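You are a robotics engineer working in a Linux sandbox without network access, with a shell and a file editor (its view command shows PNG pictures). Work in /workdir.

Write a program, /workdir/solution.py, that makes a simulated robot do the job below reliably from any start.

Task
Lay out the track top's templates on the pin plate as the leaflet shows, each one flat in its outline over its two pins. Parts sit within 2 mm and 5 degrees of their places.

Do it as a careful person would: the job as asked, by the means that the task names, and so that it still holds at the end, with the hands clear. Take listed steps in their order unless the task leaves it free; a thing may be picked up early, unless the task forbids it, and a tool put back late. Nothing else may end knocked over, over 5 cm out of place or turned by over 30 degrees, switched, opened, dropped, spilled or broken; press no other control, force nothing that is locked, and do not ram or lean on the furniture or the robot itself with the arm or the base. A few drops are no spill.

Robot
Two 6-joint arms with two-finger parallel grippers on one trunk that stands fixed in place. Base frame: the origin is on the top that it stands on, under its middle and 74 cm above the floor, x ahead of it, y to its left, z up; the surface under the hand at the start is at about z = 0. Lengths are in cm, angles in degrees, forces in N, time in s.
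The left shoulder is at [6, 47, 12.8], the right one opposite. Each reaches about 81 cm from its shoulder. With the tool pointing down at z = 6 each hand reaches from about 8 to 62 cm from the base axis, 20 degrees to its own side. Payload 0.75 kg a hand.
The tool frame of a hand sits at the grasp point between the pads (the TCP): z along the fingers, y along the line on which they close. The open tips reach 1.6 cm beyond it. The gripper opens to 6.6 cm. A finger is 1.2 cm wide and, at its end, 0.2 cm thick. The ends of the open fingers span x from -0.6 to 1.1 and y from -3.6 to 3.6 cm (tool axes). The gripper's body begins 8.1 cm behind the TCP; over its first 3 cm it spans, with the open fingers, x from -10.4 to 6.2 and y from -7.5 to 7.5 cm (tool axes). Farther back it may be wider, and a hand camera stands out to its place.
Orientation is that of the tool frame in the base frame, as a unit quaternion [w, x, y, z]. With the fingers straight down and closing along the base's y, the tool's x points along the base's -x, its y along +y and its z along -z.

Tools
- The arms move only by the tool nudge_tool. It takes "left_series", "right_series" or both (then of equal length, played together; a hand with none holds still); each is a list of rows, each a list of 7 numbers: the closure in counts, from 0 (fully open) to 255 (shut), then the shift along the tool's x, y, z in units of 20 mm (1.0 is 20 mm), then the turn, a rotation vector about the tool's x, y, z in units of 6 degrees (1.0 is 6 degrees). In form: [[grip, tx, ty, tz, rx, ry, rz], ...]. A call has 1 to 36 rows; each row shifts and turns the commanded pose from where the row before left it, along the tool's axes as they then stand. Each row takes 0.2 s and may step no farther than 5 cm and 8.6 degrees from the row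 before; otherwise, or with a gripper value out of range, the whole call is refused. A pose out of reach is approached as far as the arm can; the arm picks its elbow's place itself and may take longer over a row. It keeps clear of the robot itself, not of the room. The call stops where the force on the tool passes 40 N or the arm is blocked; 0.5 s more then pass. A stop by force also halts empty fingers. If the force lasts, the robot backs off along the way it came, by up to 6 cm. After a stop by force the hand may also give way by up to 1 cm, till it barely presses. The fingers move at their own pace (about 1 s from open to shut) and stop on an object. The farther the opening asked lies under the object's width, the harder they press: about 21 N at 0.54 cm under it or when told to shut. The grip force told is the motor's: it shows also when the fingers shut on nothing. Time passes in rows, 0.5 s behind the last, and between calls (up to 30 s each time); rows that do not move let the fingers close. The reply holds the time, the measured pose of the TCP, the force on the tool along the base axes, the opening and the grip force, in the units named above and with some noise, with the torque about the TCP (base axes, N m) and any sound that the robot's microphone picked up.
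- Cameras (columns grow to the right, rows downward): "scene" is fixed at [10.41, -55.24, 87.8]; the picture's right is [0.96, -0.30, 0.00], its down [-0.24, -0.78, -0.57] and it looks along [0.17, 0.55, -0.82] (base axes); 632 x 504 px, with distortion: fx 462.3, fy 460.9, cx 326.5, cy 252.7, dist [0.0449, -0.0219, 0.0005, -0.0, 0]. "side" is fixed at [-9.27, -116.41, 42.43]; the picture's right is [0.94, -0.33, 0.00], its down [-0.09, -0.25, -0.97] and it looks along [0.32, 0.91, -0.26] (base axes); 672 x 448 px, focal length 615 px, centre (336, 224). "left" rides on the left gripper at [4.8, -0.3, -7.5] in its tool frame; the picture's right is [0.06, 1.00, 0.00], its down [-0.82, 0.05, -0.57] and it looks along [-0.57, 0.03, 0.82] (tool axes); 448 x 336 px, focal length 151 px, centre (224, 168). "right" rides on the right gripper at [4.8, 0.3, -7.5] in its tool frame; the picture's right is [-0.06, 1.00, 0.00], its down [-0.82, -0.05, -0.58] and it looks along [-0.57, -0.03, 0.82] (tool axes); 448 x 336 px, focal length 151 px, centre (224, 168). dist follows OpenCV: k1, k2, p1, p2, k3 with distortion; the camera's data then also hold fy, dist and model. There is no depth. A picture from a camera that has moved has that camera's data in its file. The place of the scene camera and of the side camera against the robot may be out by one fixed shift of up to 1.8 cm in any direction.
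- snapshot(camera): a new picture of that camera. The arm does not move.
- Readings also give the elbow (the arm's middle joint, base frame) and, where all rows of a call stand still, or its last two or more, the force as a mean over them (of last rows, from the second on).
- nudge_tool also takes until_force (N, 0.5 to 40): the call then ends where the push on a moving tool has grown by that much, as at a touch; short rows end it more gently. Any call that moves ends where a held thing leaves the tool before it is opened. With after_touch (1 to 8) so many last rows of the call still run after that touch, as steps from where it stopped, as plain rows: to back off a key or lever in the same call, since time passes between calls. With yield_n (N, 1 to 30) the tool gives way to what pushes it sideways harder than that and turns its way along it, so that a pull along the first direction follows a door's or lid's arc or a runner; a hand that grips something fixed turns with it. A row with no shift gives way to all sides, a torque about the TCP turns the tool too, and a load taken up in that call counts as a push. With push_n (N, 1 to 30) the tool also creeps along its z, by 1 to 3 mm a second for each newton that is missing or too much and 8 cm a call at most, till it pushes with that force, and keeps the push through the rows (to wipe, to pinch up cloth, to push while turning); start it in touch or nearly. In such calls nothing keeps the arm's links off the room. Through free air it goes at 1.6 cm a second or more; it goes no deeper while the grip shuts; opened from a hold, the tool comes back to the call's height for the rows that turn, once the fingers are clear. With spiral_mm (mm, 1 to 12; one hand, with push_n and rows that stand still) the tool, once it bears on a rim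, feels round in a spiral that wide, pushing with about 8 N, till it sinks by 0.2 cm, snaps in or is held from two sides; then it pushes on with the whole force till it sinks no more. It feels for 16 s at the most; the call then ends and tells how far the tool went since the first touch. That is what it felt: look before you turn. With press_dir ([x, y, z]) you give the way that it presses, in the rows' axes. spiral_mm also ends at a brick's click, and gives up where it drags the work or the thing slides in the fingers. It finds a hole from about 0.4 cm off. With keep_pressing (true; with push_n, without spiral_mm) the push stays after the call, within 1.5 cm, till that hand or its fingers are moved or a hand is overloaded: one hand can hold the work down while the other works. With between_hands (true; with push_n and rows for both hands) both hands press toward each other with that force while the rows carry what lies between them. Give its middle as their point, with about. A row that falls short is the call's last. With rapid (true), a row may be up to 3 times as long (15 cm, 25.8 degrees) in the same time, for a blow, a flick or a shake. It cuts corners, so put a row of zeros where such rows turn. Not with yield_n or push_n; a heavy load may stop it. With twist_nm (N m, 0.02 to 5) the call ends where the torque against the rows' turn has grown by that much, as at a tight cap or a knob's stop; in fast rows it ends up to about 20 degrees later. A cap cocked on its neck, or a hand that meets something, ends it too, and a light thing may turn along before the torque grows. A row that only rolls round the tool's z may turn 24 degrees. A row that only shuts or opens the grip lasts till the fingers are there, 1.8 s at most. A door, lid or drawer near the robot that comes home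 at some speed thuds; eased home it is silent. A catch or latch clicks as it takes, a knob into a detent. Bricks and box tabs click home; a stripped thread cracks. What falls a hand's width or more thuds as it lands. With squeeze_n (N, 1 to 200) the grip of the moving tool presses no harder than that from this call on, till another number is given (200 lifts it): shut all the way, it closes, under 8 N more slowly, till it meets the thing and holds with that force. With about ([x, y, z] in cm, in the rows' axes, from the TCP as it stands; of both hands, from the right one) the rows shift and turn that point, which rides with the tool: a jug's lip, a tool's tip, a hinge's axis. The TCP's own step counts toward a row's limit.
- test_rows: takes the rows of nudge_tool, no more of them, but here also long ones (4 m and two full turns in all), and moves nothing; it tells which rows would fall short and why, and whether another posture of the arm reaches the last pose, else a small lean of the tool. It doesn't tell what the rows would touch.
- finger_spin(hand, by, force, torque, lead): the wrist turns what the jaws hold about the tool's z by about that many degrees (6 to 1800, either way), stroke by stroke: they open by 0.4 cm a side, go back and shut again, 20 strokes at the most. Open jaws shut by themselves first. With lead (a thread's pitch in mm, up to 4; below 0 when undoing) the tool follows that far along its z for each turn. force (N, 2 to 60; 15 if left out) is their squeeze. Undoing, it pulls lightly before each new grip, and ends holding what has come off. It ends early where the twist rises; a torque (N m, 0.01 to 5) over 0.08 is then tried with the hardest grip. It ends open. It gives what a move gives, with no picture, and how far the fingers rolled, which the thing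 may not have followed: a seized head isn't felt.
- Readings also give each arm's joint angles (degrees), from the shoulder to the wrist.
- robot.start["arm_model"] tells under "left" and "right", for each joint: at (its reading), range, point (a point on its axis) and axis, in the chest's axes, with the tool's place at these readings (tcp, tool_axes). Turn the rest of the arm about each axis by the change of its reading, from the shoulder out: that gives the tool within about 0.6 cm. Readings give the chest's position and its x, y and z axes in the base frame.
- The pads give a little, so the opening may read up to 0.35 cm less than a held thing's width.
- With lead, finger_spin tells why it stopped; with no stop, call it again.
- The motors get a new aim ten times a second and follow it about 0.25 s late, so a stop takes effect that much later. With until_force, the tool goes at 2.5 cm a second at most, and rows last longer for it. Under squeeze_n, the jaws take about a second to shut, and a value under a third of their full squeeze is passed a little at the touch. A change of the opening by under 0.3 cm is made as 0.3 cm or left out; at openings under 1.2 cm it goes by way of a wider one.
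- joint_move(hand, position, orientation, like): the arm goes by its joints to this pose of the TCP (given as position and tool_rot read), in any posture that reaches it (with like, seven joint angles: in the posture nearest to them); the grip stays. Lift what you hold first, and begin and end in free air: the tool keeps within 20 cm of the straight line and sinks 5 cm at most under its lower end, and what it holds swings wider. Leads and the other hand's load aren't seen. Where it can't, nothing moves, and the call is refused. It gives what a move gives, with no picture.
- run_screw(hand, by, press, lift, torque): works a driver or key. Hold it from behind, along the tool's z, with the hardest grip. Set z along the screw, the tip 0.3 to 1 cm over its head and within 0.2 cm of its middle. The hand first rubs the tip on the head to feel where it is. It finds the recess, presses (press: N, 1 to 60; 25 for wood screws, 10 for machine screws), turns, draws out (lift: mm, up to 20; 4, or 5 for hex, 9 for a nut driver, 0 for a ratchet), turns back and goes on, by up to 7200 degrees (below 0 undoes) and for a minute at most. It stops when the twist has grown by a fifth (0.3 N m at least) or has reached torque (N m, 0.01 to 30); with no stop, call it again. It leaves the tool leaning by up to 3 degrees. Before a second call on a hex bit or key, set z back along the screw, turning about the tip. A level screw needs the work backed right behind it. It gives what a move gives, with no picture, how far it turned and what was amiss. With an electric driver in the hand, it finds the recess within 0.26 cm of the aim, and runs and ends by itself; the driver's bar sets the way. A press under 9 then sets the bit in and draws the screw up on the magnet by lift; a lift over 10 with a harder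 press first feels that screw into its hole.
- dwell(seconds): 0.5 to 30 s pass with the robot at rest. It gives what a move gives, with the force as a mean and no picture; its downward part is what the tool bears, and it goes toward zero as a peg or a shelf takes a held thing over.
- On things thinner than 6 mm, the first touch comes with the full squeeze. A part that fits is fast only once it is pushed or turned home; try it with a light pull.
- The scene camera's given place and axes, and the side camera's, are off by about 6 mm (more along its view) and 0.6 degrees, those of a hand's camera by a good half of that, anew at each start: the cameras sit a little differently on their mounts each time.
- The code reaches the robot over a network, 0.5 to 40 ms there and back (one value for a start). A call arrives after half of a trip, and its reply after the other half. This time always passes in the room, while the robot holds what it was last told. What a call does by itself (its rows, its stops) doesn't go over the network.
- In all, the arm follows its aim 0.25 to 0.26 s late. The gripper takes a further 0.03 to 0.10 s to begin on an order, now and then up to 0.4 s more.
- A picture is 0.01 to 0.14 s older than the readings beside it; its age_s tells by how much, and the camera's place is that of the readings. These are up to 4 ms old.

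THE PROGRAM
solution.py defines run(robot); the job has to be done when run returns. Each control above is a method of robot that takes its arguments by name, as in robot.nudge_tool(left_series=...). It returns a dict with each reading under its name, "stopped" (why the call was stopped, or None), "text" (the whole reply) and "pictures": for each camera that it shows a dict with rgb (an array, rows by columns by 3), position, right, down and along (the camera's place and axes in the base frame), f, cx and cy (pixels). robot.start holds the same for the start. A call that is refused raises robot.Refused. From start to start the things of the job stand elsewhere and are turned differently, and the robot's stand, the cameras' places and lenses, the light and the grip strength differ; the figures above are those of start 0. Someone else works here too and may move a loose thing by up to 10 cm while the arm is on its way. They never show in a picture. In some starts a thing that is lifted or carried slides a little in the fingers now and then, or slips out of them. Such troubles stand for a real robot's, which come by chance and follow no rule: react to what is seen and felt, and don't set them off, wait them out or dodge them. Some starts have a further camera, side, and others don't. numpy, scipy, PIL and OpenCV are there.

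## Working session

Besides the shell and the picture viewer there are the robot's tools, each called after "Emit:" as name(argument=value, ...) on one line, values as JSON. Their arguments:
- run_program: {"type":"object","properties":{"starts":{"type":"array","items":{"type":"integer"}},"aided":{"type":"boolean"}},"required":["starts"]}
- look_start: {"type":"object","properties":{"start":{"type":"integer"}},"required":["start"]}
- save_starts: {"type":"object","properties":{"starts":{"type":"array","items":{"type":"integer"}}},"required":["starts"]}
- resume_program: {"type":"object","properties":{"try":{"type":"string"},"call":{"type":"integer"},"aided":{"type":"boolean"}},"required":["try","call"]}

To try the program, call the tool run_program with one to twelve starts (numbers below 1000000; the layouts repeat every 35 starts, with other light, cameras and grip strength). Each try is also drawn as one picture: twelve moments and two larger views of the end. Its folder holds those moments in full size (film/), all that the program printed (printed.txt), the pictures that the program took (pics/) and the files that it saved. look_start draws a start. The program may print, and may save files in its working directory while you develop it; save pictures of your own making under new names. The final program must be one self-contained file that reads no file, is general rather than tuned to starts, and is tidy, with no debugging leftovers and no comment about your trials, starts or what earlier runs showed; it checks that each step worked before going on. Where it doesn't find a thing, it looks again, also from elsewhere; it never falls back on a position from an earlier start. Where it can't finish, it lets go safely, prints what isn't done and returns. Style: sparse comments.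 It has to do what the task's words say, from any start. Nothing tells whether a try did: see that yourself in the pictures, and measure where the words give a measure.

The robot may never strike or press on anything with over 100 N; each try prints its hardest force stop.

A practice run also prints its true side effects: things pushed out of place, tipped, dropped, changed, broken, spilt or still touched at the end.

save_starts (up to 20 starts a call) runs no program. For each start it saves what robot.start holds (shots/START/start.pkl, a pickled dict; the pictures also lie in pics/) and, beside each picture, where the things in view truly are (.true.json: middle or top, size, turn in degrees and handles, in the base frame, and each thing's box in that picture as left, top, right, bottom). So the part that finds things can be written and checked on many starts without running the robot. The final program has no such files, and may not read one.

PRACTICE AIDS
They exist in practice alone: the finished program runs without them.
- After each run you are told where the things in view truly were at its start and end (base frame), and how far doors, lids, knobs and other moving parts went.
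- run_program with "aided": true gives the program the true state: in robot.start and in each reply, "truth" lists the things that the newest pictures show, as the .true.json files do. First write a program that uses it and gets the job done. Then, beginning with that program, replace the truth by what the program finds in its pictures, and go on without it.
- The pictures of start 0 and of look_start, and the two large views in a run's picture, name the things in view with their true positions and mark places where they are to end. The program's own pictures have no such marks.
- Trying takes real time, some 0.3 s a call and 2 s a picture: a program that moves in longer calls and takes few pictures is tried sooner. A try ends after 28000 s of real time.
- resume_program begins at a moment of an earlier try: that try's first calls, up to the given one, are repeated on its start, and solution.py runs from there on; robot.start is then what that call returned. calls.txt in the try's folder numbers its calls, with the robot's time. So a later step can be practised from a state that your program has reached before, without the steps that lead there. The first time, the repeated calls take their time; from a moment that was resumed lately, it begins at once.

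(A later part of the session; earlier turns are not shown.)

```bash
cd /workdir; cat src/c_kin.py src/d_motion.py
```

```text
# ---------------------------------------------------------------- kinematics

JOINTS = (0, 1, 3, 4, 5, 6)
DOWN = pose(np.diag([-1.0, 1, -1]))


class Chain:
    """An arm's kinematics as its readings tell them; the wrist's three axes meet in a point."""

    def __init__(self, model, chest):
        self.axes, self.points, m = [], [], np.eye(4)
        for i in JOINTS:
            axis, point = np.array(model["axis"][i]), np.array(model["point"][i]) + chest
            self.axes.append(np.round(m[:3, :3] @ axis))
            self.points.append(apply(m, point))
            r = rot(-axis / norm(axis) * np.radians(model["at"][i]))
            m = m @ pose(r, point - r @ point)
        self.home = m @ pose(np.array(model["tool_axes"]).T, np.array(model["tcp"]) + chest)
        self.home[:3, :3] = np.round(self.home[:3, :3])
        self.limits = np.array(model["range"])[list(JOINTS)]
        upper = self.points[2] - self.points[1]
        self.upper, self.crank = norm(upper), np.arctan2(upper[0], upper[2])
        self.fore, self.hand = norm(self.points[4] - self.points[2]), norm(self.home[:3, 3] - self.points[4])

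    def forward(self, angles):
        m = np.eye(4)
        for axis, point, angle in zip(self.axes, self.points, np.radians(angles)):
            r = rot(axis * angle)
            m = m @ pose(r, point - r @ point)
        return m @ self.home

    def wrist(self, m):
        return m[:3, 3] - self.hand * m[:3, 2] - self.points[1]

    def inverse(self, m):
        w = self.wrist(m)
        a, b = self.upper, self.fore
        c, azimuth = np.clip(norm(w), 2, a + b - 1e-6), np.arctan2(w[1], w[0])
        shoulder = np.arctan2(norm(w[:2]), w[2]) - np.arccos((a * a + c * c - b * b) / (2 * a * c)) - self.crank
        elbow = np.pi - np.arccos((a * a + b * b - c * c) / (2 * a * b)) + self.crank
        r = (rot((0, 0, azimuth)) @ rot((0, shoulder + elbow, 0))).T @ m[:3, :3] @ self.home[:3, :3].T
        roll, pitch, spin = np.arctan2(r[1, 2], r[0, 2]), np.arccos(np.clip(r[2, 2], -1, 1)), np.arctan2(r[2, 1], -r[2, 0])
        return np.degrees([azimuth * self.axes[0][2], shoulder, elbow, roll * self.axes[3][2], pitch,
                           spin * self.axes[5][2]])


class Calibration:
    """Maps readings to the plate's frame: six joint offsets, the camera's mount and the arm's foot."""

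    SIGMA = np.r_[20, .4, .4, 2.5, 2.5, 3, np.radians([.4] * 3), [.25] * 3, 40, 40, .06]

    def __init__(self, chain, foot):
        self.chain, self.sightings = chain, []
        self.values = np.r_[np.zeros(12), foot]
        self.prior = self.values.copy()

    def correction(self, angles, values):
        return shift(*values[12:]) @ self.chain.forward(angles + values[:6]) @ inv(self.chain.forward(angles))

    def tool(self, read):
        return self.correction(self.chain.inverse(read), self.values) @ read

    def camera(self, read, angles, values=None):
        values = self.values if values is None else values
        return self.correction(angles, values) @ read @ from_vector(values[6:12])

    def angles(self, tool):
        """Joint readings at which the tool truly has this pose."""
        angles = self.chain.inverse(shift(*-self.values[12:]) @ tool) - self.values[:6]
        angles[5] = (angles[5] + 180) % 360 - 180
        return angles

    def learn(self, read, angles, fit):
        covariance = inv(fit.info + spread(10, 10)) + inv(spread(.06, .025))
        self.sightings.append((read, angles, inv(fit.pose), np.linalg.cholesky(inv(covariance)).T))

        def residuals(values):
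            errors = [root @ to_vector(seen @ self.camera(r, q, values)) for r, q, seen, root in self.sightings]
            return np.concatenate(errors + [(values - self.prior) / self.SIGMA])

        self.values = least_squares(residuals, self.values, x_scale=self.SIGMA, max_nfev=8).x


# ---------------------------------------------------------------- motion

Load = namedtuple("Load", "kind pose")
OPENING = 6.6
LEAFLET_X, LEAFLET_SLOPE, LEAFLET_HALF, LEAFLET_TOP = 23.0, .505, 35.0, 28.0
BODY = np.array(list(product((-10.4, -2, 6.2), (-7.5, 0, 7.5), (-8.1, -12))))


class Setback(Exception):
    """A step did not work; it may be tried again."""


def hand_at(x, y, z, yaw=0.0, pitch=0.0, roll=0.0):
    return shift(x, y, z) @ turn("z", yaw) @ DOWN @ turn("y", pitch) @ turn("x", roll)


def hinge(value, start, scale):
    return np.sum((np.maximum(np.asarray(value) - start, 0) / scale) ** 2)


class Arm:
    """One arm. Its poses are the tool's true ones in the plate's frame; it makes up for its joints' friction."""

    def __init__(self, robot, side):
        self.robot, self.side, self.sign = robot, side, 1 if side == "left" else -1
        self.chain = Chain(robot.start["arm_model"][side], np.array(robot.start["chest position"]))
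        self.calibration = Calibration(self.chain, (-30, 0, 0))
        self.grip, self.load, self.parked = 0, None, False
        self.take(robot.start)
        self.lose_track()

    def take(self, reply):
        w, *xyz = reply[f"{self.side}_tool_rot"]
        self.reading = pose(Rotation.from_quat([*xyz, w]).as_matrix(), reply[f"{self.side}_position"])
        self.angles = self.chain.inverse(self.reading)
        self.width = reply[f"{self.side}_gripper_width"]

    def lose_track(self):
        """After a stop the commanded pose is only known roughly."""
        self.command, self.asked, self.sense, self.adrift = self.reading, self.angles, np.zeros(6), True
        self.goal, self.trim = self.tool, np.zeros(6)

    def anchor(self):
        """Makes the commanded pose known again; needs free air."""
        x, y, z, w = Rotation.from_matrix(self.command[:3, :3]).as_quat()
        like = np.insert(self.chain.inverse(self.command), 2, 0)
        self.take(self.robot.joint_move(hand=self.side, position=self.command[:3, 3].tolist(),
                                        orientation=[w, x, y, z], like=like.tolist()))
        self.adrift = False

    @property
    def tool(self):
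        return self.calibration.tool(self.reading)

    @property
    def foot(self):
        return (self.chain.points[0] + self.calibration.values[12:])[:2]

    def holding(self, m):
        """The tool's pose that puts the held template at m."""
        return m @ inv(self.load.pose)

    def look(self):
        view = View(self.robot.snapshot(camera=self.side)["pictures"][self.side])
        view.camera = self.calibration.camera(view.read, self.angles)
        return view

    def learn(self, view, fit):
        self.calibration.learn(view.read, self.angles, fit)
        self.goal = self.calibration.tool(self.chain.forward(self.asked))

    def strain(self, tool):
        """Nought for an easy pose; over ten where the arm can't go or would touch something."""
        angles = self.calibration.angles(tool)
        low, high = self.chain.limits.T
        margins = np.minimum(angles - low, high - angles)
        bend = angles[2] - np.degrees(self.chain.crank)
        x, y, z = apply(tool, BODY).T
        leaflet = np.minimum(x - LEAFLET_X - LEAFLET_SLOPE * z, np.minimum(LEAFLET_HALF - abs(y), LEAFLET_TOP - z))
        mast = np.hypot(x - self.calibration.values[12], y - self.calibration.values[13]).min()
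        return (hinge(-margins, -14, 3) + hinge(-bend, -45, 18) + hinge(-bend, -24, 2) + hinge(bend, 128, 6)
                + hinge(leaflet.max(), -2, .8) + hinge(-z.min(), -6, .5) + hinge(-mast, -8, 1.2))

    def path(self, start, goal):
        """Poses on an arc about the arm's foot; the hand turns the way that its wrist allows."""
        a, b = (complex(*(m[:2, 3] - self.foot)) for m in (start, goal))
        swing = np.angle(b / a)
        spin = np.radians(self.calibration.angles(goal)[5] - self.calibration.angles(start)[5])
        change = goal[:3, :3] @ start[:3, :3].T
        twist = np.arctan2(change[1, 0] - change[0, 1], change[0, 0] + change[1, 1])
        twist += 2 * np.pi * round((swing - self.chain.axes[5][2] * spin - twist) / (2 * np.pi))
        lean = rotvec(rot((0, 0, -twist)) @ change)
        length = norm([abs(b) - abs(a), swing * max(abs(a), abs(b)), goal[2, 3] - start[2, 3]])
        count = int(max(length / 2.4, np.degrees(np.hypot(twist, norm(lean))) / 7)) + 1
        poses = []
        for t in np.arange(1, count + 1) / count:
            p = (abs(a) + t * (abs(b) - abs(a))) * np.exp(1j * (np.angle(a) + t * swing))
            poses.append(pose(rot((0, 0, t * twist)) @ rot(t * lean) @ start[:3, :3],
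                              (*(self.foot + (p.real, p.imag)), start[2, 3] + t * (goal[2, 3] - start[2, 3]))))
        return poses

    def drawn_in(self, tool, radius):
        out = tool[:2, 3] - self.foot
        return shift(*out * (min(1, radius / norm(out)) - 1)) @ tool

    def route(self, start, goal):
        """The direct path, or one nearer to the arm's foot where that is easier."""
        ends = max(self.strain(start), self.strain(goal))
        options = []
        for radius in (None, 46, 38, 30):
            stops = [start, goal] if radius is None else [start, *(self.drawn_in(m, radius) for m in (start, goal)), goal]
            poses = [m for a, b in zip(stops, stops[1:]) for m in self.path(a, b)]
            options.append((max(self.strain(m) for m in poses), poses))
            if options[-1][0] < ends + 2:
                break
        return min(options, key=lambda option: option[0])[1]

    def lag(self):
        """How far each joint's aim must lead, given the way that it last went."""
        radius = norm(self.command[:2, 3] - self.chain.points[0][:2])
        rising = 2.0 + .04 * (radius - 40)
        forward, backward = np.array([.15, 0, .2, .15, .2, .15]), -np.array([.2, rising, .8, .15, .2, .2])
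        return (forward + backward + self.sense * (forward - backward)) / 2

    def follow(self, poses):
        rows = []
        for m in poses:
            angles = self.calibration.angles(m)
            self.sense = np.clip(self.sense + (angles - self.asked) / (.12, .5, .5, .4, .4, .3), -1, 1)
            self.asked = angles
            target = self.chain.forward(angles + self.lag())
            step = to_vector(inv(self.command) @ target)
            for left in range(int(max(norm(step[3:]) / 4.8, np.degrees(norm(step[:3])) / 8.4)) + 1, 0, -1):
                step = to_vector(inv(self.command) @ target) / left
                rows.append([self.grip, *(step[3:] / 2).tolist(), *(np.degrees(step[:3]) / 6).tolist()])
                self.command = self.command @ from_vector(step)
        self.play(rows)

    def play(self, rows):
        for first in range(0, len(rows), 36):
            reply = self.robot.nudge_tool(**{f"{self.side}_series": rows[first:first + 36]})
            self.take(reply)
            if reply["stopped"]:
                self.lose_track()
                raise Setback(f"the {self.side} arm was stopped: {reply['stopped']}")

    def set_opening(self, width, wait=False):
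        self.grip = int(round(255 * (1 - width / OPENING)))
        if wait:
            self.play([[self.grip, 0, 0, 0, 0, 0, 0]])

    def trimmed(self, tool):
        return pose(rot(self.trim[:3]) @ tool[:3, :3], tool[:3, 3] + self.trim[3:])

    def travel(self, goal):
        """A long move; both its ends must be clear of everything."""
        if self.adrift:
            self.anchor()
        start = self.trimmed(self.goal)
        self.goal, self.trim, self.parked = goal, np.zeros(6), False
        self.follow(self.route(start, goal))

    def approach(self, goal, actual=None, gain=.75):
        """A short move that also takes back what the last one missed."""
        start, actual = self.trimmed(self.goal), self.tool if actual is None else actual
        miss = np.r_[rotvec(self.goal @ inv(actual)), self.goal[:3, 3] - actual[:3, 3]]
        limit = np.r_[np.radians([2.5] * 3), 1, 1, 1.6]
        self.goal, self.trim = goal, np.clip(self.trim + gain * miss, -limit, limit)
        self.follow(self.path(start, self.trimmed(goal)))

    def rise(self, height):
        """Goes straight up from where the tool is."""
        tool = self.tool
        self.goal, self.trim = tool, np.zeros(6)
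        if tool[2, 3] < height:
            self.approach(shift(z=height - tool[2, 3]) @ tool, gain=0)

    def park(self):
        if not self.parked:
            self.travel(hand_at(self.foot[0] + 24, self.foot[1] - 3 * self.sign, 20))
            self.parked = True
```

```bash
cd /workdir; cat src/e_job.py; cat dev.py build.sh lib.py replay.py see.py
```

```text
# ---------------------------------------------------------------- the job

Sighting = namedtuple("Sighting", "kind pose weight")
Plan = namedtuple("Plan", "cost arm grasp target slot")
HOVER, CARRY_Z, SAFE_Z = 5.0, 5.8, 8.5
RELAY_COST, INFEASIBLE = 1.6, 12.0


def grasps(kind):
    """Tool poses in a template's frame that pinch its handle, each with its cost."""
    spec = KINDS[kind]
    room_at_ends = min(abs(x) for x in spec.holes) > 2.4
    for yaw, pitch in product((0, 180, 90, 270) if room_at_ends else (0, 180), (0, -10, 10, -20, 20, -30, 30)):
        height = THICK + .38 + .6 * (abs(np.sin(np.radians(pitch))) + np.cos(np.radians(pitch)))
        grasp = hand_at(np.mean(spec.handle), 0, height, yaw, pitch) @ shift(z=-1)
        yield grasp, (pitch / (27 if pitch > 0 else 20)) ** 2 + (1.0 if yaw % 180 else 0.0)


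def grasp_width(kind, grasp):
    return HANDLE_WIDTH if abs(grasp[1, 1]) > .7 else np.ptp(KINDS[kind].handle)


def targets(slot):
    return [slot_pose(slot) @ turn("z", yaw) for yaw in ((0, 180) if slot.kind == "hem band" else (0,))]


def hole_miss(kind, m, target):
    """How far the worse hole lies beside its place."""
    holes = [(x, 0, 0) for x in KINDS[kind].holes]
    return norm((apply(m, holes) - apply(target, holes))[:, :2], axis=1).max()


def hole_height(kind, m, target):
    return apply(inv(target) @ m, [(x, 0, 0) for x in KINDS[kind].holes])[:, 2].max()


def extent(kind):
    return norm(KINDS[kind].outline, axis=1).max()


def distance(a, b):
    return norm(a[:2, 3] - b[:2, 3])


class Job:
    def __init__(self, robot):
        self.arms = [Arm(robot, "left"), Arm(robot, "right")]
        self.loose, self.laid = [], []

    def open_slots(self, colour=None):
        return [s for s in SLOTS if s not in self.laid and colour in (None, KINDS[s.kind].colour)]

    def clear_for(self, arm):
        for other in self.arms:
            if other is not arm:
                other.park()

    # ------------------------------------------------------------ seeing

    def calibrate(self, arm):
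        """Looks at the plate from several postures until the arm's model foretells what the camera sees."""
        s, lines, learnt = arm.sign, printed_lines(SLOTS), 0
        views = [(-3, 6 * s, 19, 0, 12), (1, 8 * s, 12), (-5, -3 * s, 11, -90 * s), (1, 4 * s, 12, 180),
                 (-7, 14 * s, 13, -130 * s, -18), (0, -4 * s, 11, 40 * s, 0, 0), (-6, 2 * s, 12, -60 * s, 24),
                 (-9, 6 * s, 16), (3, 12 * s, 16, -45 * s), (-2, 0, 15, 0, 10)]
        for index, spot in enumerate(views * 2):
            arm.travel(hand_at(*spot))
            view = arm.look()
            fit = fit_plate(view, view.camera, lines, spread(1, .5), (4, 3, 2, 1.5, 1.5)) if learnt > 2 else None
            if fit is None or fit.share < .7:
                fit = search_plate(view, view.camera, 5 if learnt else 13)
            if fit.inliers > 150 and fit.share > .6:
                surprise = norm((fit.pose - view.camera)[:3, 3])
                arm.learn(view, fit)
                learnt += 1
                if learnt >= 7 and surprise < .2:
                    return
        if learnt < 5:
            raise RuntimeError(f"the {arm.side} camera does not find the pin plate")

    def sight(self, view, colour):
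        """The loose templates of a colour in this view."""
        view, found = view.without(self.laid, colour), []
        for pixels in blobs(view.masks[colour]):
            ground = view.on_plane(pixels, BOARD_Z)
            middle = np.median(ground, 0)
            area = cv2.contourArea(cv2.convexHull(np.float32(ground[:, :2])))
            near = norm(middle[:2] - view.camera[:2, 3]) < 2.2 * view.camera[2, 3] + 5
            if 1.5 < area < 160 and near and middle[0] < LEAFLET_X + 7:
                score, kind, fit = recognise(view, {s.kind for s in self.open_slots(colour)}, pixels)
                if score > .42 and fit.inliers >= 15:
                    found.append(Sighting(kind, view.camera @ fit.pose, score * fit.inliers))
        found.sort(key=lambda s: -s.weight)
        return [s for i, s in enumerate(found) if all(distance(s.pose, t.pose) > 3 for t in found[:i])]

    def remember(self, sighting):
        colour = KINDS[sighting.kind].colour
        same = [s for s in self.loose if KINDS[s.kind].colour == colour and distance(s.pose, sighting.pose) < 3.2]
        if all(s.weight < sighting.weight for s in same):
            self.loose = [s for s in self.loose if not any(s is t for t in same)] + [sighting]

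    def forget(self, sighting):
        colour = KINDS[sighting.kind].colour
        self.loose = [s for s in self.loose if KINDS[s.kind].colour != colour or distance(s.pose, sighting.pose) > 3.2]

    def scan(self, arm, spot):
        self.clear_for(arm)
        arm.set_opening(OPENING)
        arm.travel(spot)
        view = arm.look()
        for colour in {KINDS[s.kind].colour for s in self.open_slots()}:
            for sighting in self.sight(view, colour):
                self.remember(sighting)

    def survey(self, arm):
        for x, y in ((2, 4), (8, 27), (-13, 27)):
            self.scan(arm, hand_at(x, y * arm.sign, 19, 0, 12))

    def candidates(self, colour):
        """Known loose templates of a colour, the best seen first. From afar, mirror twins may be mixed up."""
        kinds = [s.kind for s in self.open_slots(colour)]
        known = sorted((s for s in self.loose if KINDS[s.kind].colour == colour), key=lambda s: -s.weight)
        return [s if s.kind in kinds else s._replace(kind=kinds[0]) for s in known]

    def find(self, colour, near):
        """A loose template of this colour; looks around, beginning near a point, if none is known."""
        spots = [(arm, hand_at(x, y * arm.sign, 18, yaw, 10)) for yaw in (0, 180) for arm in self.arms
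                 for x in (-16, -3, 10) for y in (3, 20, 36, 52)]
        spots = [(arm, spot) for arm, spot in spots if arm.strain(spot) < 4]
        spots.sort(key=lambda s: norm(apply(s[1], (-1, 0, 17))[:2] - near) + (20 if s[1][0, 0] > 0 else 0))
        for arm, spot in spots:
            if self.candidates(colour):
                break
            self.scan(arm, spot)
        return next(iter(self.candidates(colour)), None)

    def locate(self, view):
        """Corrects a view's camera pose by the outlines that are still uncovered."""
        fit = fit_plate(view, view.camera, printed_lines(self.open_slots()), spread(.12, .04), (2.5, 2, 1.5))
        if fit.inliers >= 25 and fit.share > .5:
            view.camera = fit.pose
        return view

    def is_laid(self, view, slot):
        view = view.without([s for s in self.laid if s != slot], KINDS[slot.kind].colour)
        fit = fit_template(view, slot.kind, inv(view.camera) @ slot_pose(slot), spread((3, 3, 4), .3), (4, 3, 2, 2))
        m = view.camera @ fit.pose
        return (fit.inliers >= 20 and fit.share > .6 and hole_miss(slot.kind, m, slot_pose(slot)) < .17
                and hole_height(slot.kind, m, slot_pose(slot)) < .3)

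    # ------------------------------------------------------------ planning

    def choose_slot(self, sighting):
        """Of two like templates, the one further left takes the place further left."""
        slots = sorted((s for s in self.open_slots() if s.kind == sighting.kind), key=lambda s: s.y)
        twins = [s for s in self.candidates(KINDS[sighting.kind].colour) if distance(s.pose, sighting.pose) > 3.2]
        return slots[-1] if sighting.pose[1, 3] > (twins[0].pose[1, 3] if twins else 0) else slots[0]

    def best_move(self, kind, source, goals, arms):
        plans = []
        for arm, (grasp, cost) in product(arms, grasps(kind)):
            pick = source @ grasp
            cost += arm.strain(pick) + (tilt(pick) / 45) ** 2
            if cost < 2 * INFEASIBLE or not plans:
                plans += [Plan(cost + arm.strain(goal @ grasp), arm, grasp, goal, None) for goal in goals]
        return min(plans, key=lambda p: p.cost)

    def rests(self, sighting):
        """Free places on the table before the board, where one hand can leave a template for the other."""
        others = [s for s in self.loose if distance(s.pose, sighting.pose) > 1]
        for y, yaw in product((0, 5, -5, 10, -10), range(0, 360, 45)):
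            depth = apply(turn("z", yaw), at_height(KINDS[sighting.kind].outline, 0))[:, 0].max()
            rest = shift(BOARD_LOW[0] - 1 - depth, y) @ turn("z", yaw)
            if all(distance(rest, s.pose) > extent(s.kind) + extent(sighting.kind) + .5 for s in others):
                yield rest

    def plan(self, sighting):
        slot = self.choose_slot(sighting)
        best = self.best_move(sighting.kind, sighting.pose, targets(slot), self.arms)._replace(slot=slot)
        if best.cost > RELAY_COST:
            for rest in self.rests(sighting):
                first = self.best_move(sighting.kind, sighting.pose, [rest], self.arms)
                if first.cost + RELAY_COST < best.cost:
                    second = self.best_move(sighting.kind, rest, targets(slot), self.arms)
                    best = min(best, first._replace(cost=first.cost + second.cost + RELAY_COST), key=lambda p: p.cost)
        return best

    # ------------------------------------------------------------ handling

    def close_in(self, sighting):
        """Brings a hand over the template until the view from there agrees with the plan."""
        colour = KINDS[sighting.kind].colour
        for _ in range(5):
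            plan = self.plan(sighting)
            arm = plan.arm
            if plan.cost > INFEASIBLE:
                self.forget(sighting)
                raise Setback(f"the {sighting.kind} is out of reach")
            self.clear_for(arm)
            arm.set_opening(OPENING)
            hover = sighting.pose @ shift(z=HOVER) @ plan.grasp
            arm.travel(hover)
            self.forget(sighting)
            seen = self.sight(arm.look(), colour)
            for s in seen:
                self.remember(s)
            fresh = min(seen, key=lambda s: distance(s.pose, sighting.pose), default=None)
            if fresh is None:
                raise Setback(f"the {sighting.kind} is not where it was")
            change = to_vector(inv(sighting.pose) @ fresh.pose)
            if sighting.kind == "hem band" and abs(change[2]) > np.pi / 2:
                fresh = fresh._replace(pose=fresh.pose @ turn("z", 180))
                change = to_vector(inv(sighting.pose) @ fresh.pose)
            if fresh.kind == sighting.kind and norm(change[3:]) < 1.5 and norm(change[:3]) < np.radians(12):
                return fresh, plan
            sighting = fresh
        raise Setback(f"the {sighting.kind} is not seen clearly")

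    def pick(self, sighting, plan):
        """Pinches the handle and lifts the template."""
        arm, kind, m = plan.arm, sighting.kind, sighting.pose
        width = grasp_width(kind, plan.grasp)
        arm.set_opening(width + 2.2)
        arm.approach(m @ shift(z=2.2) @ plan.grasp)
        view = arm.look().without(self.laid, KINDS[kind].colour)
        fit = fit_template(view, kind, inv(view.camera) @ m, spread(1.5, .15), (4, 3, 2, 2))
        if fit.share < .55:
            raise Setback(f"the {kind} has moved")
        m = view.camera @ fit.pose
        for height in (1.0, .35, 0):
            arm.approach(m @ shift(z=height) @ plan.grasp)
        for _ in range(4):
            if np.all(abs((inv(m @ plan.grasp) @ arm.tool)[:3, 3]) < (.2, .15, .18)):
                break
            arm.approach(m @ plan.grasp)
        arm.set_opening(0, wait=True)
        if not width - .4 < arm.width < width + .3:
            raise Setback(f"the fingers missed the {kind}")
        self.forget(sighting)
        arm.load = Load(kind, inv(arm.tool) @ m)
        arm.approach(shift(z=1.5) @ arm.tool, gain=0)
        arm.approach(arm.holding(shift(*m[:2, 3], max(CARRY_Z, m[2, 3] + 2.5)) @ turn("z", heading(m))), gain=0)
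        self.measure(arm)

    def measure(self, arm):
        """Finds how the template sits in the fingers; returns its pose."""
        kind, held = arm.load
        if arm.width < .5:
            raise Setback(f"the {kind} has slipped out")
        view = arm.look()
        fit, rating = fit_held(view.without(self.laid, KINDS[kind].colour), kind, inv(view.camera) @ arm.tool @ held,
                               int(abs(held[1, 1]) > .7))
        if rating < .4 or fit.inliers < 12:
            raise Setback(f"the {kind} is not seen in the fingers")
        arm.load = Load(kind, inv(arm.tool) @ view.camera @ fit.pose)
        return self.locate(view).camera @ fit.pose

    def carry(self, arm, target):
        arm.travel(arm.holding(shift(z=CARRY_Z - target[2, 3]) @ target))

    def seat(self, arm, target):
        """Lowers the holes onto the pins, steering by the camera, and presses the template home."""
        def lower(m, height, gain=.65):
            arm.approach(arm.holding(shift(z=height) @ target), arm.holding(m), gain)
            return self.measure(arm)

        kind = arm.load.kind
        m = lower(self.measure(arm), PIN_HEIGHT + 1.4)
        for _ in range(4):
            m = lower(m, PIN_HEIGHT + .75)
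            for _ in range(10):
                m = lower(m, PIN_HEIGHT + .3)
                if hole_miss(kind, m, target) < .1 and hole_height(kind, m, target) < PIN_HEIGHT + .55:
                    break
            for height, gain in ((.4, .5), (-.1, 0), (-.5, 0), (-.9, 0)):
                m = lower(m, height, gain)
                if hole_height(kind, m, target) < .17:
                    return
        raise Setback(f"the {kind} does not go onto its pins")

    def set_down(self, arm, target):
        kind = arm.load.kind
        for height in (2.0, .8, .2, -.15):
            arm.approach(arm.holding(shift(z=height) @ target))
        for _ in range(3):
            if (arm.tool @ arm.load.pose)[2, 3] < target[2, 3] + .15:
                break
            arm.approach(arm.goal)
        self.let_go(arm)
        self.remember(Sighting(kind, target, 1000))

    def let_go(self, arm):
        arm.set_opening(min(OPENING, max(arm.width, HANDLE_WIDTH) + 1.1), wait=True)
        arm.load = None
        arm.rise(arm.tool[2, 3] + 2.2)
        arm.set_opening(OPENING)
        arm.rise(SAFE_Z)

    def move_one(self, sighting):
        sighting, plan = self.close_in(sighting)
        arm = plan.arm
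        self.pick(sighting, plan)
        self.carry(arm, plan.target)
        if plan.slot is None:
            self.measure(arm)
            self.set_down(arm, plan.target)
            return
        self.seat(arm, plan.target)
        self.let_go(arm)
        if not self.is_laid(self.locate(arm.look()), plan.slot):
            raise Setback(f"the {plan.slot.name} does not lie flat in its outline")
        self.laid.append(plan.slot)

    def recover(self, arm):
        """Empties the hand after a setback; what it still holds is set down before the board."""
        if arm.load and arm.width > .5:
            m = arm.tool @ arm.load.pose
            arm.rise(arm.tool[2, 3] + CARRY_Z + .5 - m[2, 3])
            rest = min(self.rests(Sighting(arm.load.kind, m, 0)), key=lambda r: arm.strain(arm.holding(r)))
            self.carry(arm, rest)
            self.set_down(arm, rest)
        else:
            self.let_go(arm)

    def work(self):
        for arm in self.arms[::-1]:
            self.clear_for(arm)
            self.calibrate(arm)
            self.survey(arm)
        near = np.zeros(2)
        for _ in range(22):
            if not self.open_slots():
                break
            sighting = self.find(KINDS[self.open_slots()[0].kind].colour, near)
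            if sighting is None:
                break
            try:
                self.move_one(sighting)
            except Setback as setback:
                print(setback)
                arm = next(a for a in self.arms if not a.parked)
                near = arm.tool[:2, 3]
                self.recover(arm)
        for arm in self.arms:
            arm.park()


def run(robot):
    job = Job(robot)
    job.work()
    print("not done:", [s.name for s in job.open_slots()])


# ======== development hooks
import pickle, time, traceback
np.set_printoptions(precision=2, suppress=True, linewidth=200)
REC = []
def strip(r):
    r = dict(r); r['pictures'] = {c: {k: v for k, v in p.items() if k != 'rgb'} for c, p in (r.get('pictures') or {}).items()}
    if not r.get('stopped'): r['text'] = ''
    return r
class Proxy:
    def __init__(s, robot):
        s.robot = robot; s.start = robot.start; s.Refused = robot.Refused; s.t = 0; s.n = 0; s.truth = None
        REC.append(('start', None, strip(robot.start)))
    def __getattr__(s, name):
        def call(**k):
            try: r = getattr(s.robot, name)(**k)
            except s.robot.Refused as e:
                REC.append((name, k, str(e))); print('REFUSED', name, e); raise
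            s.n += 1; s.t = r.get('t', s.t)
            REC.append((name, k, strip(r)))
            if r.get('stopped'): print('STOPPED', r['text'][:400])
            return r
        return call
PX = [None]
import io, builtins
LOG = io.StringIO()
def log(*a): builtins.print('[%d %.0fs]' % (PX[0].n, PX[0].t), *a, file=LOG)
def print(*a):
    log('PRINT', *a); builtins.print('[%d]' % PX[0].n, *a)
def brief(m): return '%s yaw %.1f tilt %.1f' % (m[:3, 3], heading(m), tilt(m))
def wrap(cls, name, after=None, before=None):
    f = getattr(cls, name)
    def g(s, *a, **k):
        if before: before(s, *a, **k)
        r = f(s, *a, **k)
        if after: after(r, s, *a, **k)
        return r
    setattr(cls, name, g)
wrap(Arm, 'learn', before=lambda s, v, f: log('learn', s.side, f.inliers, '%.2f' % f.share, (f.pose - v.camera)[:3, 3]))
wrap(Job, 'survey', after=lambda r, s, a: [log('loose', x.kind, brief(x.pose), '%.0f' % x.weight) for x in s.loose if a.side == 'left'] + [log(a.calibration.values)])
wrap(Job, 'plan', after=lambda p, s, x: log('plan', x.kind, brief(x.pose), '%.0f' % x.weight, '-> %.2f' % p.cost, p.arm.side, 'gyaw %.0f lean %.0f' % (heading(p.grasp @ DOWN), np.degrees(np.arcsin(p.grasp[2, 0]))), p.slot.name if p.slot else 'REST ' + brief(p.target)))
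def _pick(r, s, x, p):
    d = to_vector(p.grasp @ p.arm.load.pose); log('picked width %.2f' % p.arm.width, 'held dev', np.degrees(d[:3]), d[3:])
wrap(Job, 'pick', after=_pick)
TG = [None]
wrap(Job, 'seat', before=lambda s, a, t: TG.__setitem__(0, t), after=lambda *a: TG.__setitem__(0, None))
LAST = {}
_fh = fit_held
def fit_held(*a):
    LAST['held'] = _fh(*a); return LAST['held']
_loc = Job.locate
def _locate(s, v, *a):
    c = v.camera.copy(); r = _loc(s, v, *a); LAST['corr'] = r.camera @ inv(c); return r
Job.locate = _locate
def _meas(r, s, arm):
    kind, held = LAST['load']; e = to_vector(inv(held) @ arm.load.pose); f, rating = LAST['held']
    slid = 'slid %.2f %.1f fit %d %.2f %.2f' % (norm(e[3:]), np.degrees(norm(e[:3])), f.inliers, f.share, rating)
    if TG[0] is not None:
        d = to_vector(inv(TG[0]) @ r); g = (inv(TG[0]) @ arm.goal @ held)[2, 3]
        log('  aim %.1f' % g, 'at', d[3:], np.degrees(d[:3]).round(1), 'miss %.2f' % hole_miss(kind, r, TG[0]), slid, 'corr', apply(LAST['corr'], r[:3, 3]) - r[:3, 3], 'F', REC[-2][2].get(arm.side + '_force'))
    else: log('  meas', slid)
wrap(Job, 'measure', after=_meas, before=lambda s, arm: LAST.__setitem__('load', arm.load))
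wrap(Job, 'recover', before=lambda s, arm: (TG.__setitem__(0, None), log('RECOVER', arm.side, arm.width, brief(arm.tool))))
_ft = fit_template
def fit_template(*a, **k):
    LAST['fit'] = _ft(*a, **k); return LAST['fit']
def _laid(r, s, v, slot):
    d = to_vector(inv(slot_pose(slot)) @ v.camera @ LAST['fit'].pose)
    log('is_laid', slot.name, r, d[3:], np.degrees(d[:3]).round(1), '%d %.2f' % LAST['fit'][2:])
wrap(Job, 'is_laid', after=_laid)
_run = run
def run(robot):
    PX[0] = Proxy(robot)
    try: _run(PX[0])
    finally:
        if type(robot).__name__ != 'Fake': pickle.dump(REC, open('rec.pkl', 'wb')); open('log.txt', 'w').write(LOG.getvalue())
#!/bin/bash
cd /workdir; cat src/*.py > solution.py
if [ "$1" != final ]; then cat dev.py $2 >> solution.py; fi
python3 -c "import ast;ast.parse(open('solution.py').read())"
import glob
for f in sorted(glob.glob('/workdir/src/[a-e]_*.py')): exec(compile(open(f).read(),f,'exec'))
import pickle,time
from tools import *
np.set_printoptions(precision=2,suppress=True,linewidth=200)
def draw(view,kind,m,s=4,pad=25,box=None):
    im=np.clip(view.rgb*170,0,255).astype(np.uint8)
    o=view.project(apply(m,at_height(KINDS[kind].outline,THICK)))
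    lo=np.clip(o.min(0)-pad,0,view.size-20).astype(int);hi=np.clip(o.max(0)+pad,lo+10,view.size).astype(int)
    im=cv2.resize(im[lo[1]:hi[1],lo[0]:hi[0]],None,fx=s,fy=s,interpolation=cv2.INTER_CUBIC)
    f=lambda p:np.int32(((p-lo+.5)*s-.5)*16)
    cv2.polylines(im,[f(o)],True,(255,255,255),1,cv2.LINE_AA,4)
    c=view.project(apply(m,handle_corners(kind)))
    for idx in([0,2,6,4],[1,3,7,5]): cv2.polylines(im,[f(c[idx])],True,(0,255,255),1,cv2.LINE_AA,4)
    pts,pix,n,sg,_=template_marks(view,m,kind,2)
    for p in pix: cv2.circle(im,tuple(f(p).tolist()),20,(255,0,255) if KINDS[kind].colour not in('red','pink','purple') else (0,255,0),-1,cv2.LINE_AA,4)
    return im
SL={s.name:s for s in SLOTS}
def data(*pats):
    return [d for p in pats for r in sorted(glob.glob('/workdir/runs/'+p+'*/data.pkl')) for d in pickle.load(open(r,'rb'))]
def view_of(d):
    v=View(dict(d['pic'],rgb=cv2.imread(d['file'])[...,::-1]));v.camera=d['camera'];return v
"""Re-runs a try's own program on its recorded replies and stores what the vision steps were given."""
import sys,glob,pickle,cv2,numpy as np,io,contextlib,os
from see import picmap
class Fake:
    replay=1
    class Refused(Exception): pass
    def __init__(s,run):
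        s.rec=pickle.load(open(run+'/rec.pkl','rb'));s.start=s.rec[0][2];s.i=0;s.run=run
        s.files=list(picmap(run).values());s.k=0;s.last=None
    def __getattr__(s,name):
        def call(**k):
            s.i+=1;n,kk,r=s.rec[s.i]
            assert n==name,(n,name,s.i)
            if isinstance(r,str): raise s.Refused(r)
            for c,p in r['pictures'].items():
                s.last=(s.files[s.k],dict(p),r.get('truth'),s.i);p['rgb']=cv2.imread(s.files[s.k])[...,::-1].copy();s.k+=1
            return r
        return call
def extract(run):
    g={'__name__':'sol'};exec(compile(open(run+'/solution.py').read(),'sol','exec'),g)
    R=Fake(run);D=[];Job=g['Job'];job=[None]
    i0=Job.__init__
    def init(s,*a): job[0]=s;i0(s,*a)
    Job.__init__=init
    def note(tag,view,**k): D.append(dict(tag=tag,run=run,file=R.last[0],pic=R.last[1],truth=R.last[2],call=R.last[3],camera=view.camera.copy(),laid=[s.name for s in job[0].laid],**k))
    fh=g['fit_held']
    def fit_held(view,kind,start,*a):
        r=fh(view,kind,start,*a);note('held',view,kind=kind,start=start,args=a);return r
    g['fit_held']=fit_held
    il=Job.is_laid
    def is_laid(s,view,slot): note('laid',view,slot=slot.name);return il(s,view,slot)
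    Job.is_laid=is_laid
    si=Job.sight
    def sight(s,view,colour,*a): note('sight',view,colour=colour);return si(s,view,colour,*a)
    Job.sight=sight
    with contextlib.redirect_stdout(io.StringIO()):
        try: g['run'](R)
        except Exception as e: print(e,file=sys.stderr)
    pickle.dump(D,open(run+'/data.pkl','wb'));return D
if __name__=='__main__':
    for pat in sys.argv[1:]:
        for run in sorted(glob.glob('runs/'+pat+'*')):
            if not os.path.exists(run+'/data.pkl'): print(run,len(extract(run)))
import sys,glob,cv2,numpy as np
from tools import sheet
def picmap(run):
    f=[x for x in sorted(glob.glob(run+'/pics/*.png'),key=lambda x:int(x.split('/')[-1].split('_')[0])) if not x.split('/')[-1].startswith('000_')]
    calls=[int(l.split()[0]) for l in open(run+'/calls.txt') if 'snapshot' in l]
    return dict(zip(calls,f))
if __name__=='__main__':
    run=glob.glob('runs/'+sys.argv[1]+'*')[0];m=picmap(run);s=float(sys.argv[2])
    ims=[]
    for c in sys.argv[3:]:
        c=min(m,key=lambda k:abs(k-int(c)))
        im=cv2.imread(m[c])[...,::-1].copy();cv2.putText(im,str(c),(4,16),0,.5,(255,0,255));ims.append(im)
    sheet(ims,'v/a.png',min(len(ims),max(1,int(1800/448/s))),s)
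```

```bash
cd /workdir; ls runs runs/010_start13; cat runs/010_start13/printed.txt; grep -n -A200 "plan collar" runs/010_start13/log.txt | cut -c1-220 | head -90
```

```text
runs:
003_start0
004_start0
004_start5
004_start9
005_start0
005_start3
006_start0
006_start3
007_start1
007_start2
007_start7
008_start0
009_start0
009_start1
009_start2
009_start3
010_start11
010_start13
010_start18
010_start32
010_start33
010_start4
010_start5
010_start6

runs/010_start13:
calls.txt
film
film.png
log.txt
pics
printed.txt
rec.pkl
solution.py
[445] STOPPED t: 516.3
left_position: [29.16, 44.1, 19.76]
left_tool_rot: [-0.014, -0.004, 1.0, 0.0]
left_force: [0.4, 0.7, 0.8]
left_ft_torque: [0.03, 0.04, -0.01]
left_gripper_width: 6.59
left_finger_force: 0.0
left_joint angles: [7.0, -22.4, 0.0, 118.3, 0.2, 85.8, 7.4]
left_elbow: [0.1, 47.71, 42.81]
right_position: [25.38, -8.59, 7.62]
right_tool_rot: [-0.023, 0.799, -0.011, 0.601]
right_force: [-0.3, -0.6,
[445] the right arm was stopped: stopped in row 3 (right hand): the force on the tool passed its limit at 54 N (the readings are from after the stop); the commanded pose is now the measured one
[447] STOPPED t: 519.9
left_position: [29.16, 44.08, 19.75]
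left_tool_rot: [-0.014, -0.003, 1.0, 0.001]
left_force: [0.3, 0.6, -0.1]
left_ft_torque: [-0.06, 0.06, -0.04]
left_gripper_width: 6.59
left_finger_force: 0.1
left_joint angles: [7.1, -22.4, 0.0, 118.3, 0.2, 85.8, 7.4]
left_elbow: [0.1, 47.71, 42.81]
right_position: [18.11, -2.78, 9.29]
right_tool_rot: [-0.399, 0.656, 0.396, 0.504]
right_force: [1.5, 0.
Traceback (most recent call last):
  File "solution.py", line 1049, in work
    self.move_one(sighting)
    ~~~~~~~~~~~~~^^^^^^^^^^
  File "solution.py", line 1019, in move_one
    self.seat(arm, plan.target)
    ~~~~~~~~~^^^^^^^^^^^^^^^^^^
  File "solution.py", line 1098, in g
    r = f(s, *a, **k)
  File "solution.py", line 981, in seat
    m = lower(m, PIN_HEIGHT + .75)
  File "solution.py", line 975, in lower
    arm.approach(arm.holding(shift(z=height) @ target), arm.holding(m), gain)
    ~~~~~~~~~~~~^^^^^^^^^^^^^^^^^^^^^^^^^^^^^^^^^^^^^^^^^^^^^^^^^^^^^^^^^^^^^
  File "solution.py", line 697, in approach
    self.follow(self.path(start, self.trimmed(goal)))
    ~~~~~~~~~~~^^^^^^^^^^^^^^^^^^^^^^^^^^^^^^^^^^^^^^
  File "solution.py", line 665, in follow
    self.play(rows)
    ~~~~~~~~~^^^^^^
  File "solution.py", line 673, in play
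    raise Setback(f"the {self.side} arm was stopped: {reply['stopped']}")
<run_path>.Setback: the right arm was stopped: stopped in row 3 (right hand): the force on the tool passed its limit at 54 N (the readings are from after the stop); the commanded pose is now the measured one

During handling of the above exception, another exception occurred:

Traceback (most recent call last):
  File "solution.py", line 1137, in run
    try: _run(PX[0])
         ~~~~^^^^^^^
  File "solution.py", line 1061, in run
    job.work()
    ~~~~~~~~^^
  File "solution.py", line 1054, in work
    self.recover(arm)
    ~~~~~~~~~~~~^^^^^
  File "solution.py", line 1098, in g
    r = f(s, *a, **k)
  File "solution.py", line 1031, in recover
    self.carry(arm, rest)
    ~~~~~~~~~~^^^^^^^^^^^
  File "solution.py", line 970, in carry
    arm.travel(arm.holding(shift(z=CARRY_Z - target[2, 3]) @ target))
    ~~~~~~~~~~^^^^^^^^^^^^^^^^^^^^^^^^^^^^^^^^^^^^^^^^^^^^^^^^^^^^^^^
  File "solution.py", line 689, in travel
    self.follow(self.route(start, goal))
    ~~~~~~~~~~~^^^^^^^^^^^^^^^^^^^^^^^^^
  File "solution.py", line 665, in follow
    self.play(rows)
    ~~~~~~~~~^^^^^^
  File "solution.py", line 673, in play
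    raise Setback(f"the {self.side} arm was stopped: {reply['stopped']}")
<run_path>.Setback: the right arm was stopped: stopped in row 12 (right hand): the force on the tool passed its limit at 40 N (the readings are from after the stop); the commanded pose is now the measured one
144:[429 496s] plan collar [ 21.74 -30.79   0.89] yaw 90.0 tilt 17.1 31 -> 2.32 right gyaw 90 lean 30 collar
145-[440 508s]   meas slid 0.71 6.9 fit 24 0.83 0.59
146-[440 508s] picked width 2.08 held dev [6.74 0.22 0.4 ] [-0.    0.13 -0.59]
147-[442 512s]   aim 3.7 at [-0.22  0.23  3.85] [24.   0.3 -0.3] miss 0.33 slid 0.31 23.8 fit 25 0.74 0.59 corr [0. 0. 0.] F [-1.3, -5.7, -0.2]
148-[444 514s]   aim 2.2 at [ 0.03 -0.1   2.56] [17.9  1.  -1.6] miss 0.17 slid 0.39 17.4 fit 22 0.88 0.47 corr [0. 0. 0.] F [1.0, 1.4, 1.3]
149-[445 516s] PRINT STOPPED t: 516.3
150-left_position: [29.16, 44.1, 19.76]
151-left_tool_rot: [-0.014, -0.004, 1.0, 0.0]
152-left_force: [0.4, 0.7, 0.8]
153-left_ft_torque: [0.03, 0.04, -0.01]
154-left_gripper_width: 6.59
155-left_finger_force: 0.0
156-left_joint angles: [7.0, -22.4, 0.0, 118.3, 0.2, 85.8, 7.4]
157-left_elbow: [0.1, 47.71, 42.81]
158-right_position: [25.38, -8.59, 7.62]
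159-right_tool_rot: [-0.023, 0.799, -0.011, 0.601]
160-right_force: [-0.3, -0.6,
161-[445 516s] PRINT the right arm was stopped: stopped in row 3 (right hand): the force on the tool passed its limit at 54 N (the readings are from after the stop); the commanded pose is now the measured one
162-[445 516s] RECOVER right 2.08 [-5.9  -8.43  7.86] yaw 1.2 tilt 74.5
163-[447 520s] PRINT STOPPED t: 519.9
164-left_position: [29.16, 44.08, 19.75]
165-left_tool_rot: [-0.014, -0.003, 1.0, 0.001]
166-left_force: [0.3, 0.6, -0.1]
167-left_ft_torque: [-0.06, 0.06, -0.04]
168-left_gripper_width: 6.59
169-left_finger_force: 0.1
170-left_joint angles: [7.1, -22.4, 0.0, 118.3, 0.2, 85.8, 7.4]
171-left_elbow: [0.1, 47.71, 42.81]
172-right_position: [18.11, -2.78, 9.29]
173-right_tool_rot: [-0.399, 0.656, 0.396, 0.504]
174-right_force: [1.5, 0.
```

```bash
cd /workdir; cat runs/010_start33/printed.txt | head -30; grep -v "aim" runs/010_start33/log.txt | cut -c1-200 | head -100; for r in runs/010_*; do echo $r; grep PRINT $r/log.txt | sort | uniq | head -5; done
```

```text
[289] the pocket is out of reach
[327] the pocket is out of reach
[331] the pocket is out of reach
[337] the pocket is out of reach
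[341] the pocket is out of reach
[345] the pocket is out of reach
[349] the pocket is out of reach
[353] the pocket is out of reach
[357] the pocket is out of reach
[361] the pocket is out of reach
[365] the pocket is out of reach
[369] the pocket is out of reach
[373] the pocket is out of reach
[376] not done: ['first pocket', 'hem band', 'collar']
[5 6s] learn right 422 0.97 [-0.73 -1.08  0.3 ]
[7 8s] learn right 447 1.00 [-0.32 -0.09  0.1 ]
[9 11s] learn right 398 0.97 [-0.28 -0.62 -0.05]
[11 15s] learn right 488 1.00 [-0.14 -0.23 -0.12]
[13 17s] learn right 325 0.94 [-0.07  0.28 -0.23]
[15 23s] learn right 439 0.96 [0.07 0.06 0.  ]
[17 27s] learn right 489 0.97 [ 0.01  0.07 -0.04]
[23 36s] [ -0.59   0.18  -0.61   1.08   1.31  -4.61  -0.     0.01   0.     0.15  -0.07  -0.15 -30.94  -0.6   -0.18]
[26 45s] learn left 434 0.98 [-0.07  0.95  0.68]
[28 46s] learn left 477 1.00 [-0.26  0.07  0.13]
[30 50s] learn left 357 0.99 [ 0.47  0.51 -0.02]
[32 54s] learn left 505 1.00 [-0.15  0.15 -0.08]
[34 56s] learn left 388 0.94 [ 0.1  -0.17 -0.15]
[36 62s] learn left 434 0.98 [-0.    0.05  0.05]
[38 65s] learn left 504 0.98 [ 0.04 -0.06 -0.02]
[44 75s] loose collar [  2.36 -27.52   1.24] yaw 146.1 tilt 5.1 70
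[44 75s] loose sleeve [ -7.32 -35.58   0.98] yaw -3.7 tilt 1.3 93
[44 75s] loose right hood [ 15.01 -13.63   0.82] yaw 66.7 tilt 0.5 48
[44 75s] loose left front [-16.53  -9.8   -0.04] yaw 51.8 tilt 1.7 122
[44 75s] loose pocket [ 11.03 -39.32   0.78] yaw -88.5 tilt 19.7 27
[44 75s] loose back [-2.22 21.83  1.04] yaw 171.9 tilt 0.3 147
[44 75s] loose hem band [20.56  8.45  1.07] yaw 91.9 tilt 1.0 96
[44 75s] loose sleeve [10.04 22.47  1.18] yaw -7.9 tilt 0.4 120
[44 75s] loose right hood [ 3.92 32.97  1.12] yaw -157.3 tilt 0.5 94
[44 75s] loose pocket [21.44 28.92  0.83] yaw 113.1 tilt 18.8 30
[44 75s] loose right front [-23.33  19.48  -0.03] yaw 96.5 tilt 0.6 126
[44 75s] [ -0.47   0.06  -0.65   0.63   4.72  -4.84   0.    -0.    -0.     0.18  -0.12  -0.36 -29.66  -0.49  -0.2 ]
[44 75s] plan back [-2.22 21.83  1.04] yaw 171.9 tilt 0.3 147 -> 0.00 left gyaw 0 lean 0 back
[46 82s] plan back [-4.41 27.38  0.95] yaw 170.0 tilt 0.5 111 -> 0.00 left gyaw 0 lean 0 back
[57 90s]   meas slid 0.22 0.3 fit 98 0.95 0.91
[57 90s] picked width 1.09 held dev [-0.26  0.03 -0.35] [0.05 0.08 0.34]
[91 110s] is_laid back True [-0.01 -0.03  0.08] [-0.2  0.7 -0.3] 158 0.97
[91 110s] plan right front [-23.33  19.48  -0.03] yaw 96.5 tilt 0.6 126 -> 0.00 left gyaw 180 lean 0 right front
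[102 121s]   meas slid 0.14 0.4 fit 66 0.96 0.87
[102 121s] picked width 1.09 held dev [-0.36  0.34 -0.15] [ 0.04 -0.07  0.07]
[122 134s] is_laid right front True [ 0.03  0.06 -0.01] [ 0.3 -0.1 -0.1] 133 0.97
[122 134s] plan left front [-16.53  -9.8   -0.04] yaw 51.8 tilt 1.7 122 -> 0.17 left gyaw 0 lean 10 left front
[133 148s]   meas slid 0.13 0.2 fit 79 0.99 0.92
[133 148s] picked width 1.09 held dev [ 0.12  0.1  -0.03] [0.1  0.05 0.21]
[149 158s] is_laid left front True [0.01 0.01 0.01] [-0.2  0.4 -0. ] 135 0.99
[149 158s] plan sleeve [10.04 22.47  1.18] yaw -7.9 tilt 0.4 120 -> 0.64 left gyaw 180 lean 10 inner sleeve
[160 171s]   meas slid 0.12 0.2 fit 73 0.94 0.80
[160 171s] picked width 1.09 held dev [-0.19  0.1   0.06] [ 0.01 -0.08  0.2 ]
[178 182s] is_laid inner sleeve True [-0.04  0.03  0.03] [ 0.  -0.4 -0.3] 134 1.00
[178 182s] plan sleeve [ -7.32 -35.58   0.98] yaw -3.7 tilt 1.3 93 -> 0.26 right gyaw 0 lean 10 outer sleeve
[190 197s]   meas slid 0.17 0.2 fit 74 0.95 0.83
[190 197s] picked width 1.09 held dev [ 0.29 -0.28  0.09] [ 0.17 -0.04  0.19]
[206 210s] is_laid outer sleeve True [-0.06  0.04  0.06] [0.1 0.  0. ] 107 0.97
[206 210s] plan right hood [ 3.92 32.97  1.12] yaw -157.3 tilt 0.5 94 -> 0.00 left gyaw 0 lean 0 right hood
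[219 228s]   meas slid 0.09 0.8 fit 51 0.98 0.89
[219 228s] picked width 1.09 held dev [ 0.29 -0.48  0.05] [-0.15  0.09  0.18]
[235 241s] is_laid right hood True [ 0.02  0.04 -0.03] [ 0.1  0.1 -0.3] 101 0.99
[235 241s] plan left hood [ 15.01 -13.63   0.82] yaw 66.7 tilt 0.5 48 -> 1.60 right gyaw 0 lean 0 REST [-14.7   0.    0. ] yaw 0.0 tilt 0.0
[238 250s] plan left hood [ 14.74 -13.51   0.84] yaw -111.7 tilt 0.9 99 -> 1.60 right gyaw 0 lean 0 REST [-14.7   0.    0. ] yaw 0.0 tilt 0.0
[252 265s]   meas slid 0.26 2.8 fit 41 0.87 0.80
[252 265s] picked width 1.09 held dev [0.07 2.69 0.1 ] [-0.   -0.01 -0.25]
[254 269s]   meas slid 0.07 0.7 fit 50 0.98 0.86
[261 275s] plan left hood [-14.7   0.    0. ] yaw 0.0 tilt 0.0 1000 -> 0.00 left gyaw 0 lean 0 left hood
[273 294s]   meas slid 0.16 0.6 fit 49 0.96 0.85
[273 294s] picked width 1.09 held dev [ 0.25 -0.53 -0.11] [0.02 0.03 0.15]
[289 303s] is_laid left hood True [-0.05  0.02 -0.  ] [ 0.2 -0.7 -0. ] 94 0.95
[289 303s] plan pocket [21.44 28.92  0.83] yaw 113.1 tilt 18.8 30 -> 121.87 left gyaw 0 lean 0 first pocket
[289 303s] PRINT the pocket is out of reach
[289 303s] RECOVER left 6.56 [-4.35 11.71  8.52] yaw 179.2 tilt 1.3
[291 305s] plan pocket [ 11.03 -39.32   0.78] yaw -88.5 tilt 19.7 27 -> 0.18 right gyaw 180 lean 10 second pocket
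[304 320s]   meas slid 0.15 0.5 fit 40 0.98 0.77
[304 320s] picked width 1.09 held dev [0.17 0.47 0.19] [-0.1   0.07  0.31]
[324 334s] is_laid second pocket True [-0.04 -0.05 -0.02] [-0.6  0.3 -0.1] 83 0.97
[327 342s] plan pocket [21.2  28.27  0.84] yaw -66.6 tilt 22.1 20 -> 202.35 left gyaw 0 lean 0 first pocket
[327 342s] PRINT the pocket is out of reach
[327 342s] RECOVER left 6.56 [-2.67 20.35 17.73] yaw -179.8 tilt 9.9
[331 345s] plan pocket [21.24 28.94  0.96] yaw -146.8 tilt 22.7 21 -> 15.44 left gyaw 0 lean 30 first pocket
[331 345s] PRINT the pocket is out of reach
[331 345s] RECOVER left 6.56 [-2.77 20.03 17.91] yaw -179.7 tilt 10.1
[337 350s] plan pocket [21.65 28.8   0.85] yaw 60.4 tilt 11.0 19 -> 22.50 left gyaw 180 lean 30 first pocket
[337 350s] PRINT the pocket is out of reach
[337 350s] RECOVER left 6.56 [10.   20.15 17.87] yaw 179.9 tilt 10.3
[341 352s] plan pocket [21.33 28.78  0.88] yaw 62.6 tilt 10.8 16 -> 17.46 left gyaw 180 lean 30 first pocket
[341 352s] PRINT the pocket is out of reach
[341 352s] RECOVER left 6.56 [10.05 20.08 17.86] yaw 179.7 tilt 10.1
[345 355s] plan pocket [21.29 28.7   0.93] yaw 54.3 tilt 12.7 19 -> 15.57 left gyaw 180 lean 30 first pocket
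[345 355s] PRINT the pocket is out of reach
[345 355s] RECOVER left 6.56 [10.05 20.03 17.95] yaw 179.7 tilt 10.2
[349 358s] plan pocket [21.32 28.7   0.92] yaw 60.7 tilt 10.9 17 -> 16.79 left gyaw 180 lean 30 first pocket
[349 358s] PRINT the pocket is out of reach
[349 358s] RECOVER left 6.56 [10.05 20.   18.05] yaw 179.6 tilt 10.3
[353 360s] plan pocket [21.17 28.72  0.91] yaw -66.0 tilt 24.2 29 -> 223.86 left gyaw 0 lean 0 first pocket
[353 360s] PRINT the pocket is out of reach
[353 360s] RECOVER left 6.56 [10.04 20.01 17.59] yaw 179.9 tilt 10.6
[357 363s] plan pocket [21.1  28.66  0.86] yaw 112.3 tilt 22.5 33 -> 134.72 left gyaw 0 lean 0 first pocket
[357 363s] PRINT the pocket is out of reach
[357 363s] RECOVER left 6.56 [10.04 20.   17.38] yaw 179.8 tilt 10.6
[361 366s] plan pocket [21.15 28.66  0.86] yaw 112.0 tilt 21.4 38 -> 127.91 left gyaw 0 lean 0 first pocket
[361 366s] PRINT the pocket is out of reach
[361 366s] RECOVER left 6.56 [10.   20.05 17.61] yaw -180.0 tilt 10.8
[365 368s] plan pocket [21.16 28.69  0.86] yaw -68.5 tilt 22.7 27 -> 198.79 left gyaw 0 lean 0 first pocket
[365 368s] PRINT the pocket is out of reach
[365 368s] RECOVER left 6.56 [10.11 20.   17.75] yaw 179.6 tilt 10.4
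[369 371s] plan pocket [21.19 28.74  0.8 ] yaw 112.1 tilt 22.0 34 -> 134.85 left gyaw 0 lean 0 first pocket
[369 371s] PRINT the pocket is out of reach
runs/010_start11
[456 435s] PRINT not done: []
runs/010_start13
[445 516s] PRINT STOPPED t: 516.3
[445 516s] PRINT the right arm was stopped: stopped in row 3 (right hand): the force on the tool passed its limit at 54 N (the readings are from after the stop); the commanded pose is now the measured one
[447 520s] PRINT STOPPED t: 519.9
runs/010_start18
[446 424s] PRINT not done: []
runs/010_start32
[443 458s] PRINT not done: []
runs/010_start33
[289 303s] PRINT the pocket is out of reach
[327 342s] PRINT the pocket is out of reach
[331 345s] PRINT the pocket is out of reach
[337 350s] PRINT the pocket is out of reach
[341 352s] PRINT the pocket is out of reach
runs/010_start4
[435 461s] PRINT not done: []
runs/010_start5
[424 424s] PRINT not done: []
runs/010_start6
[408 414s] PRINT not done: []
```

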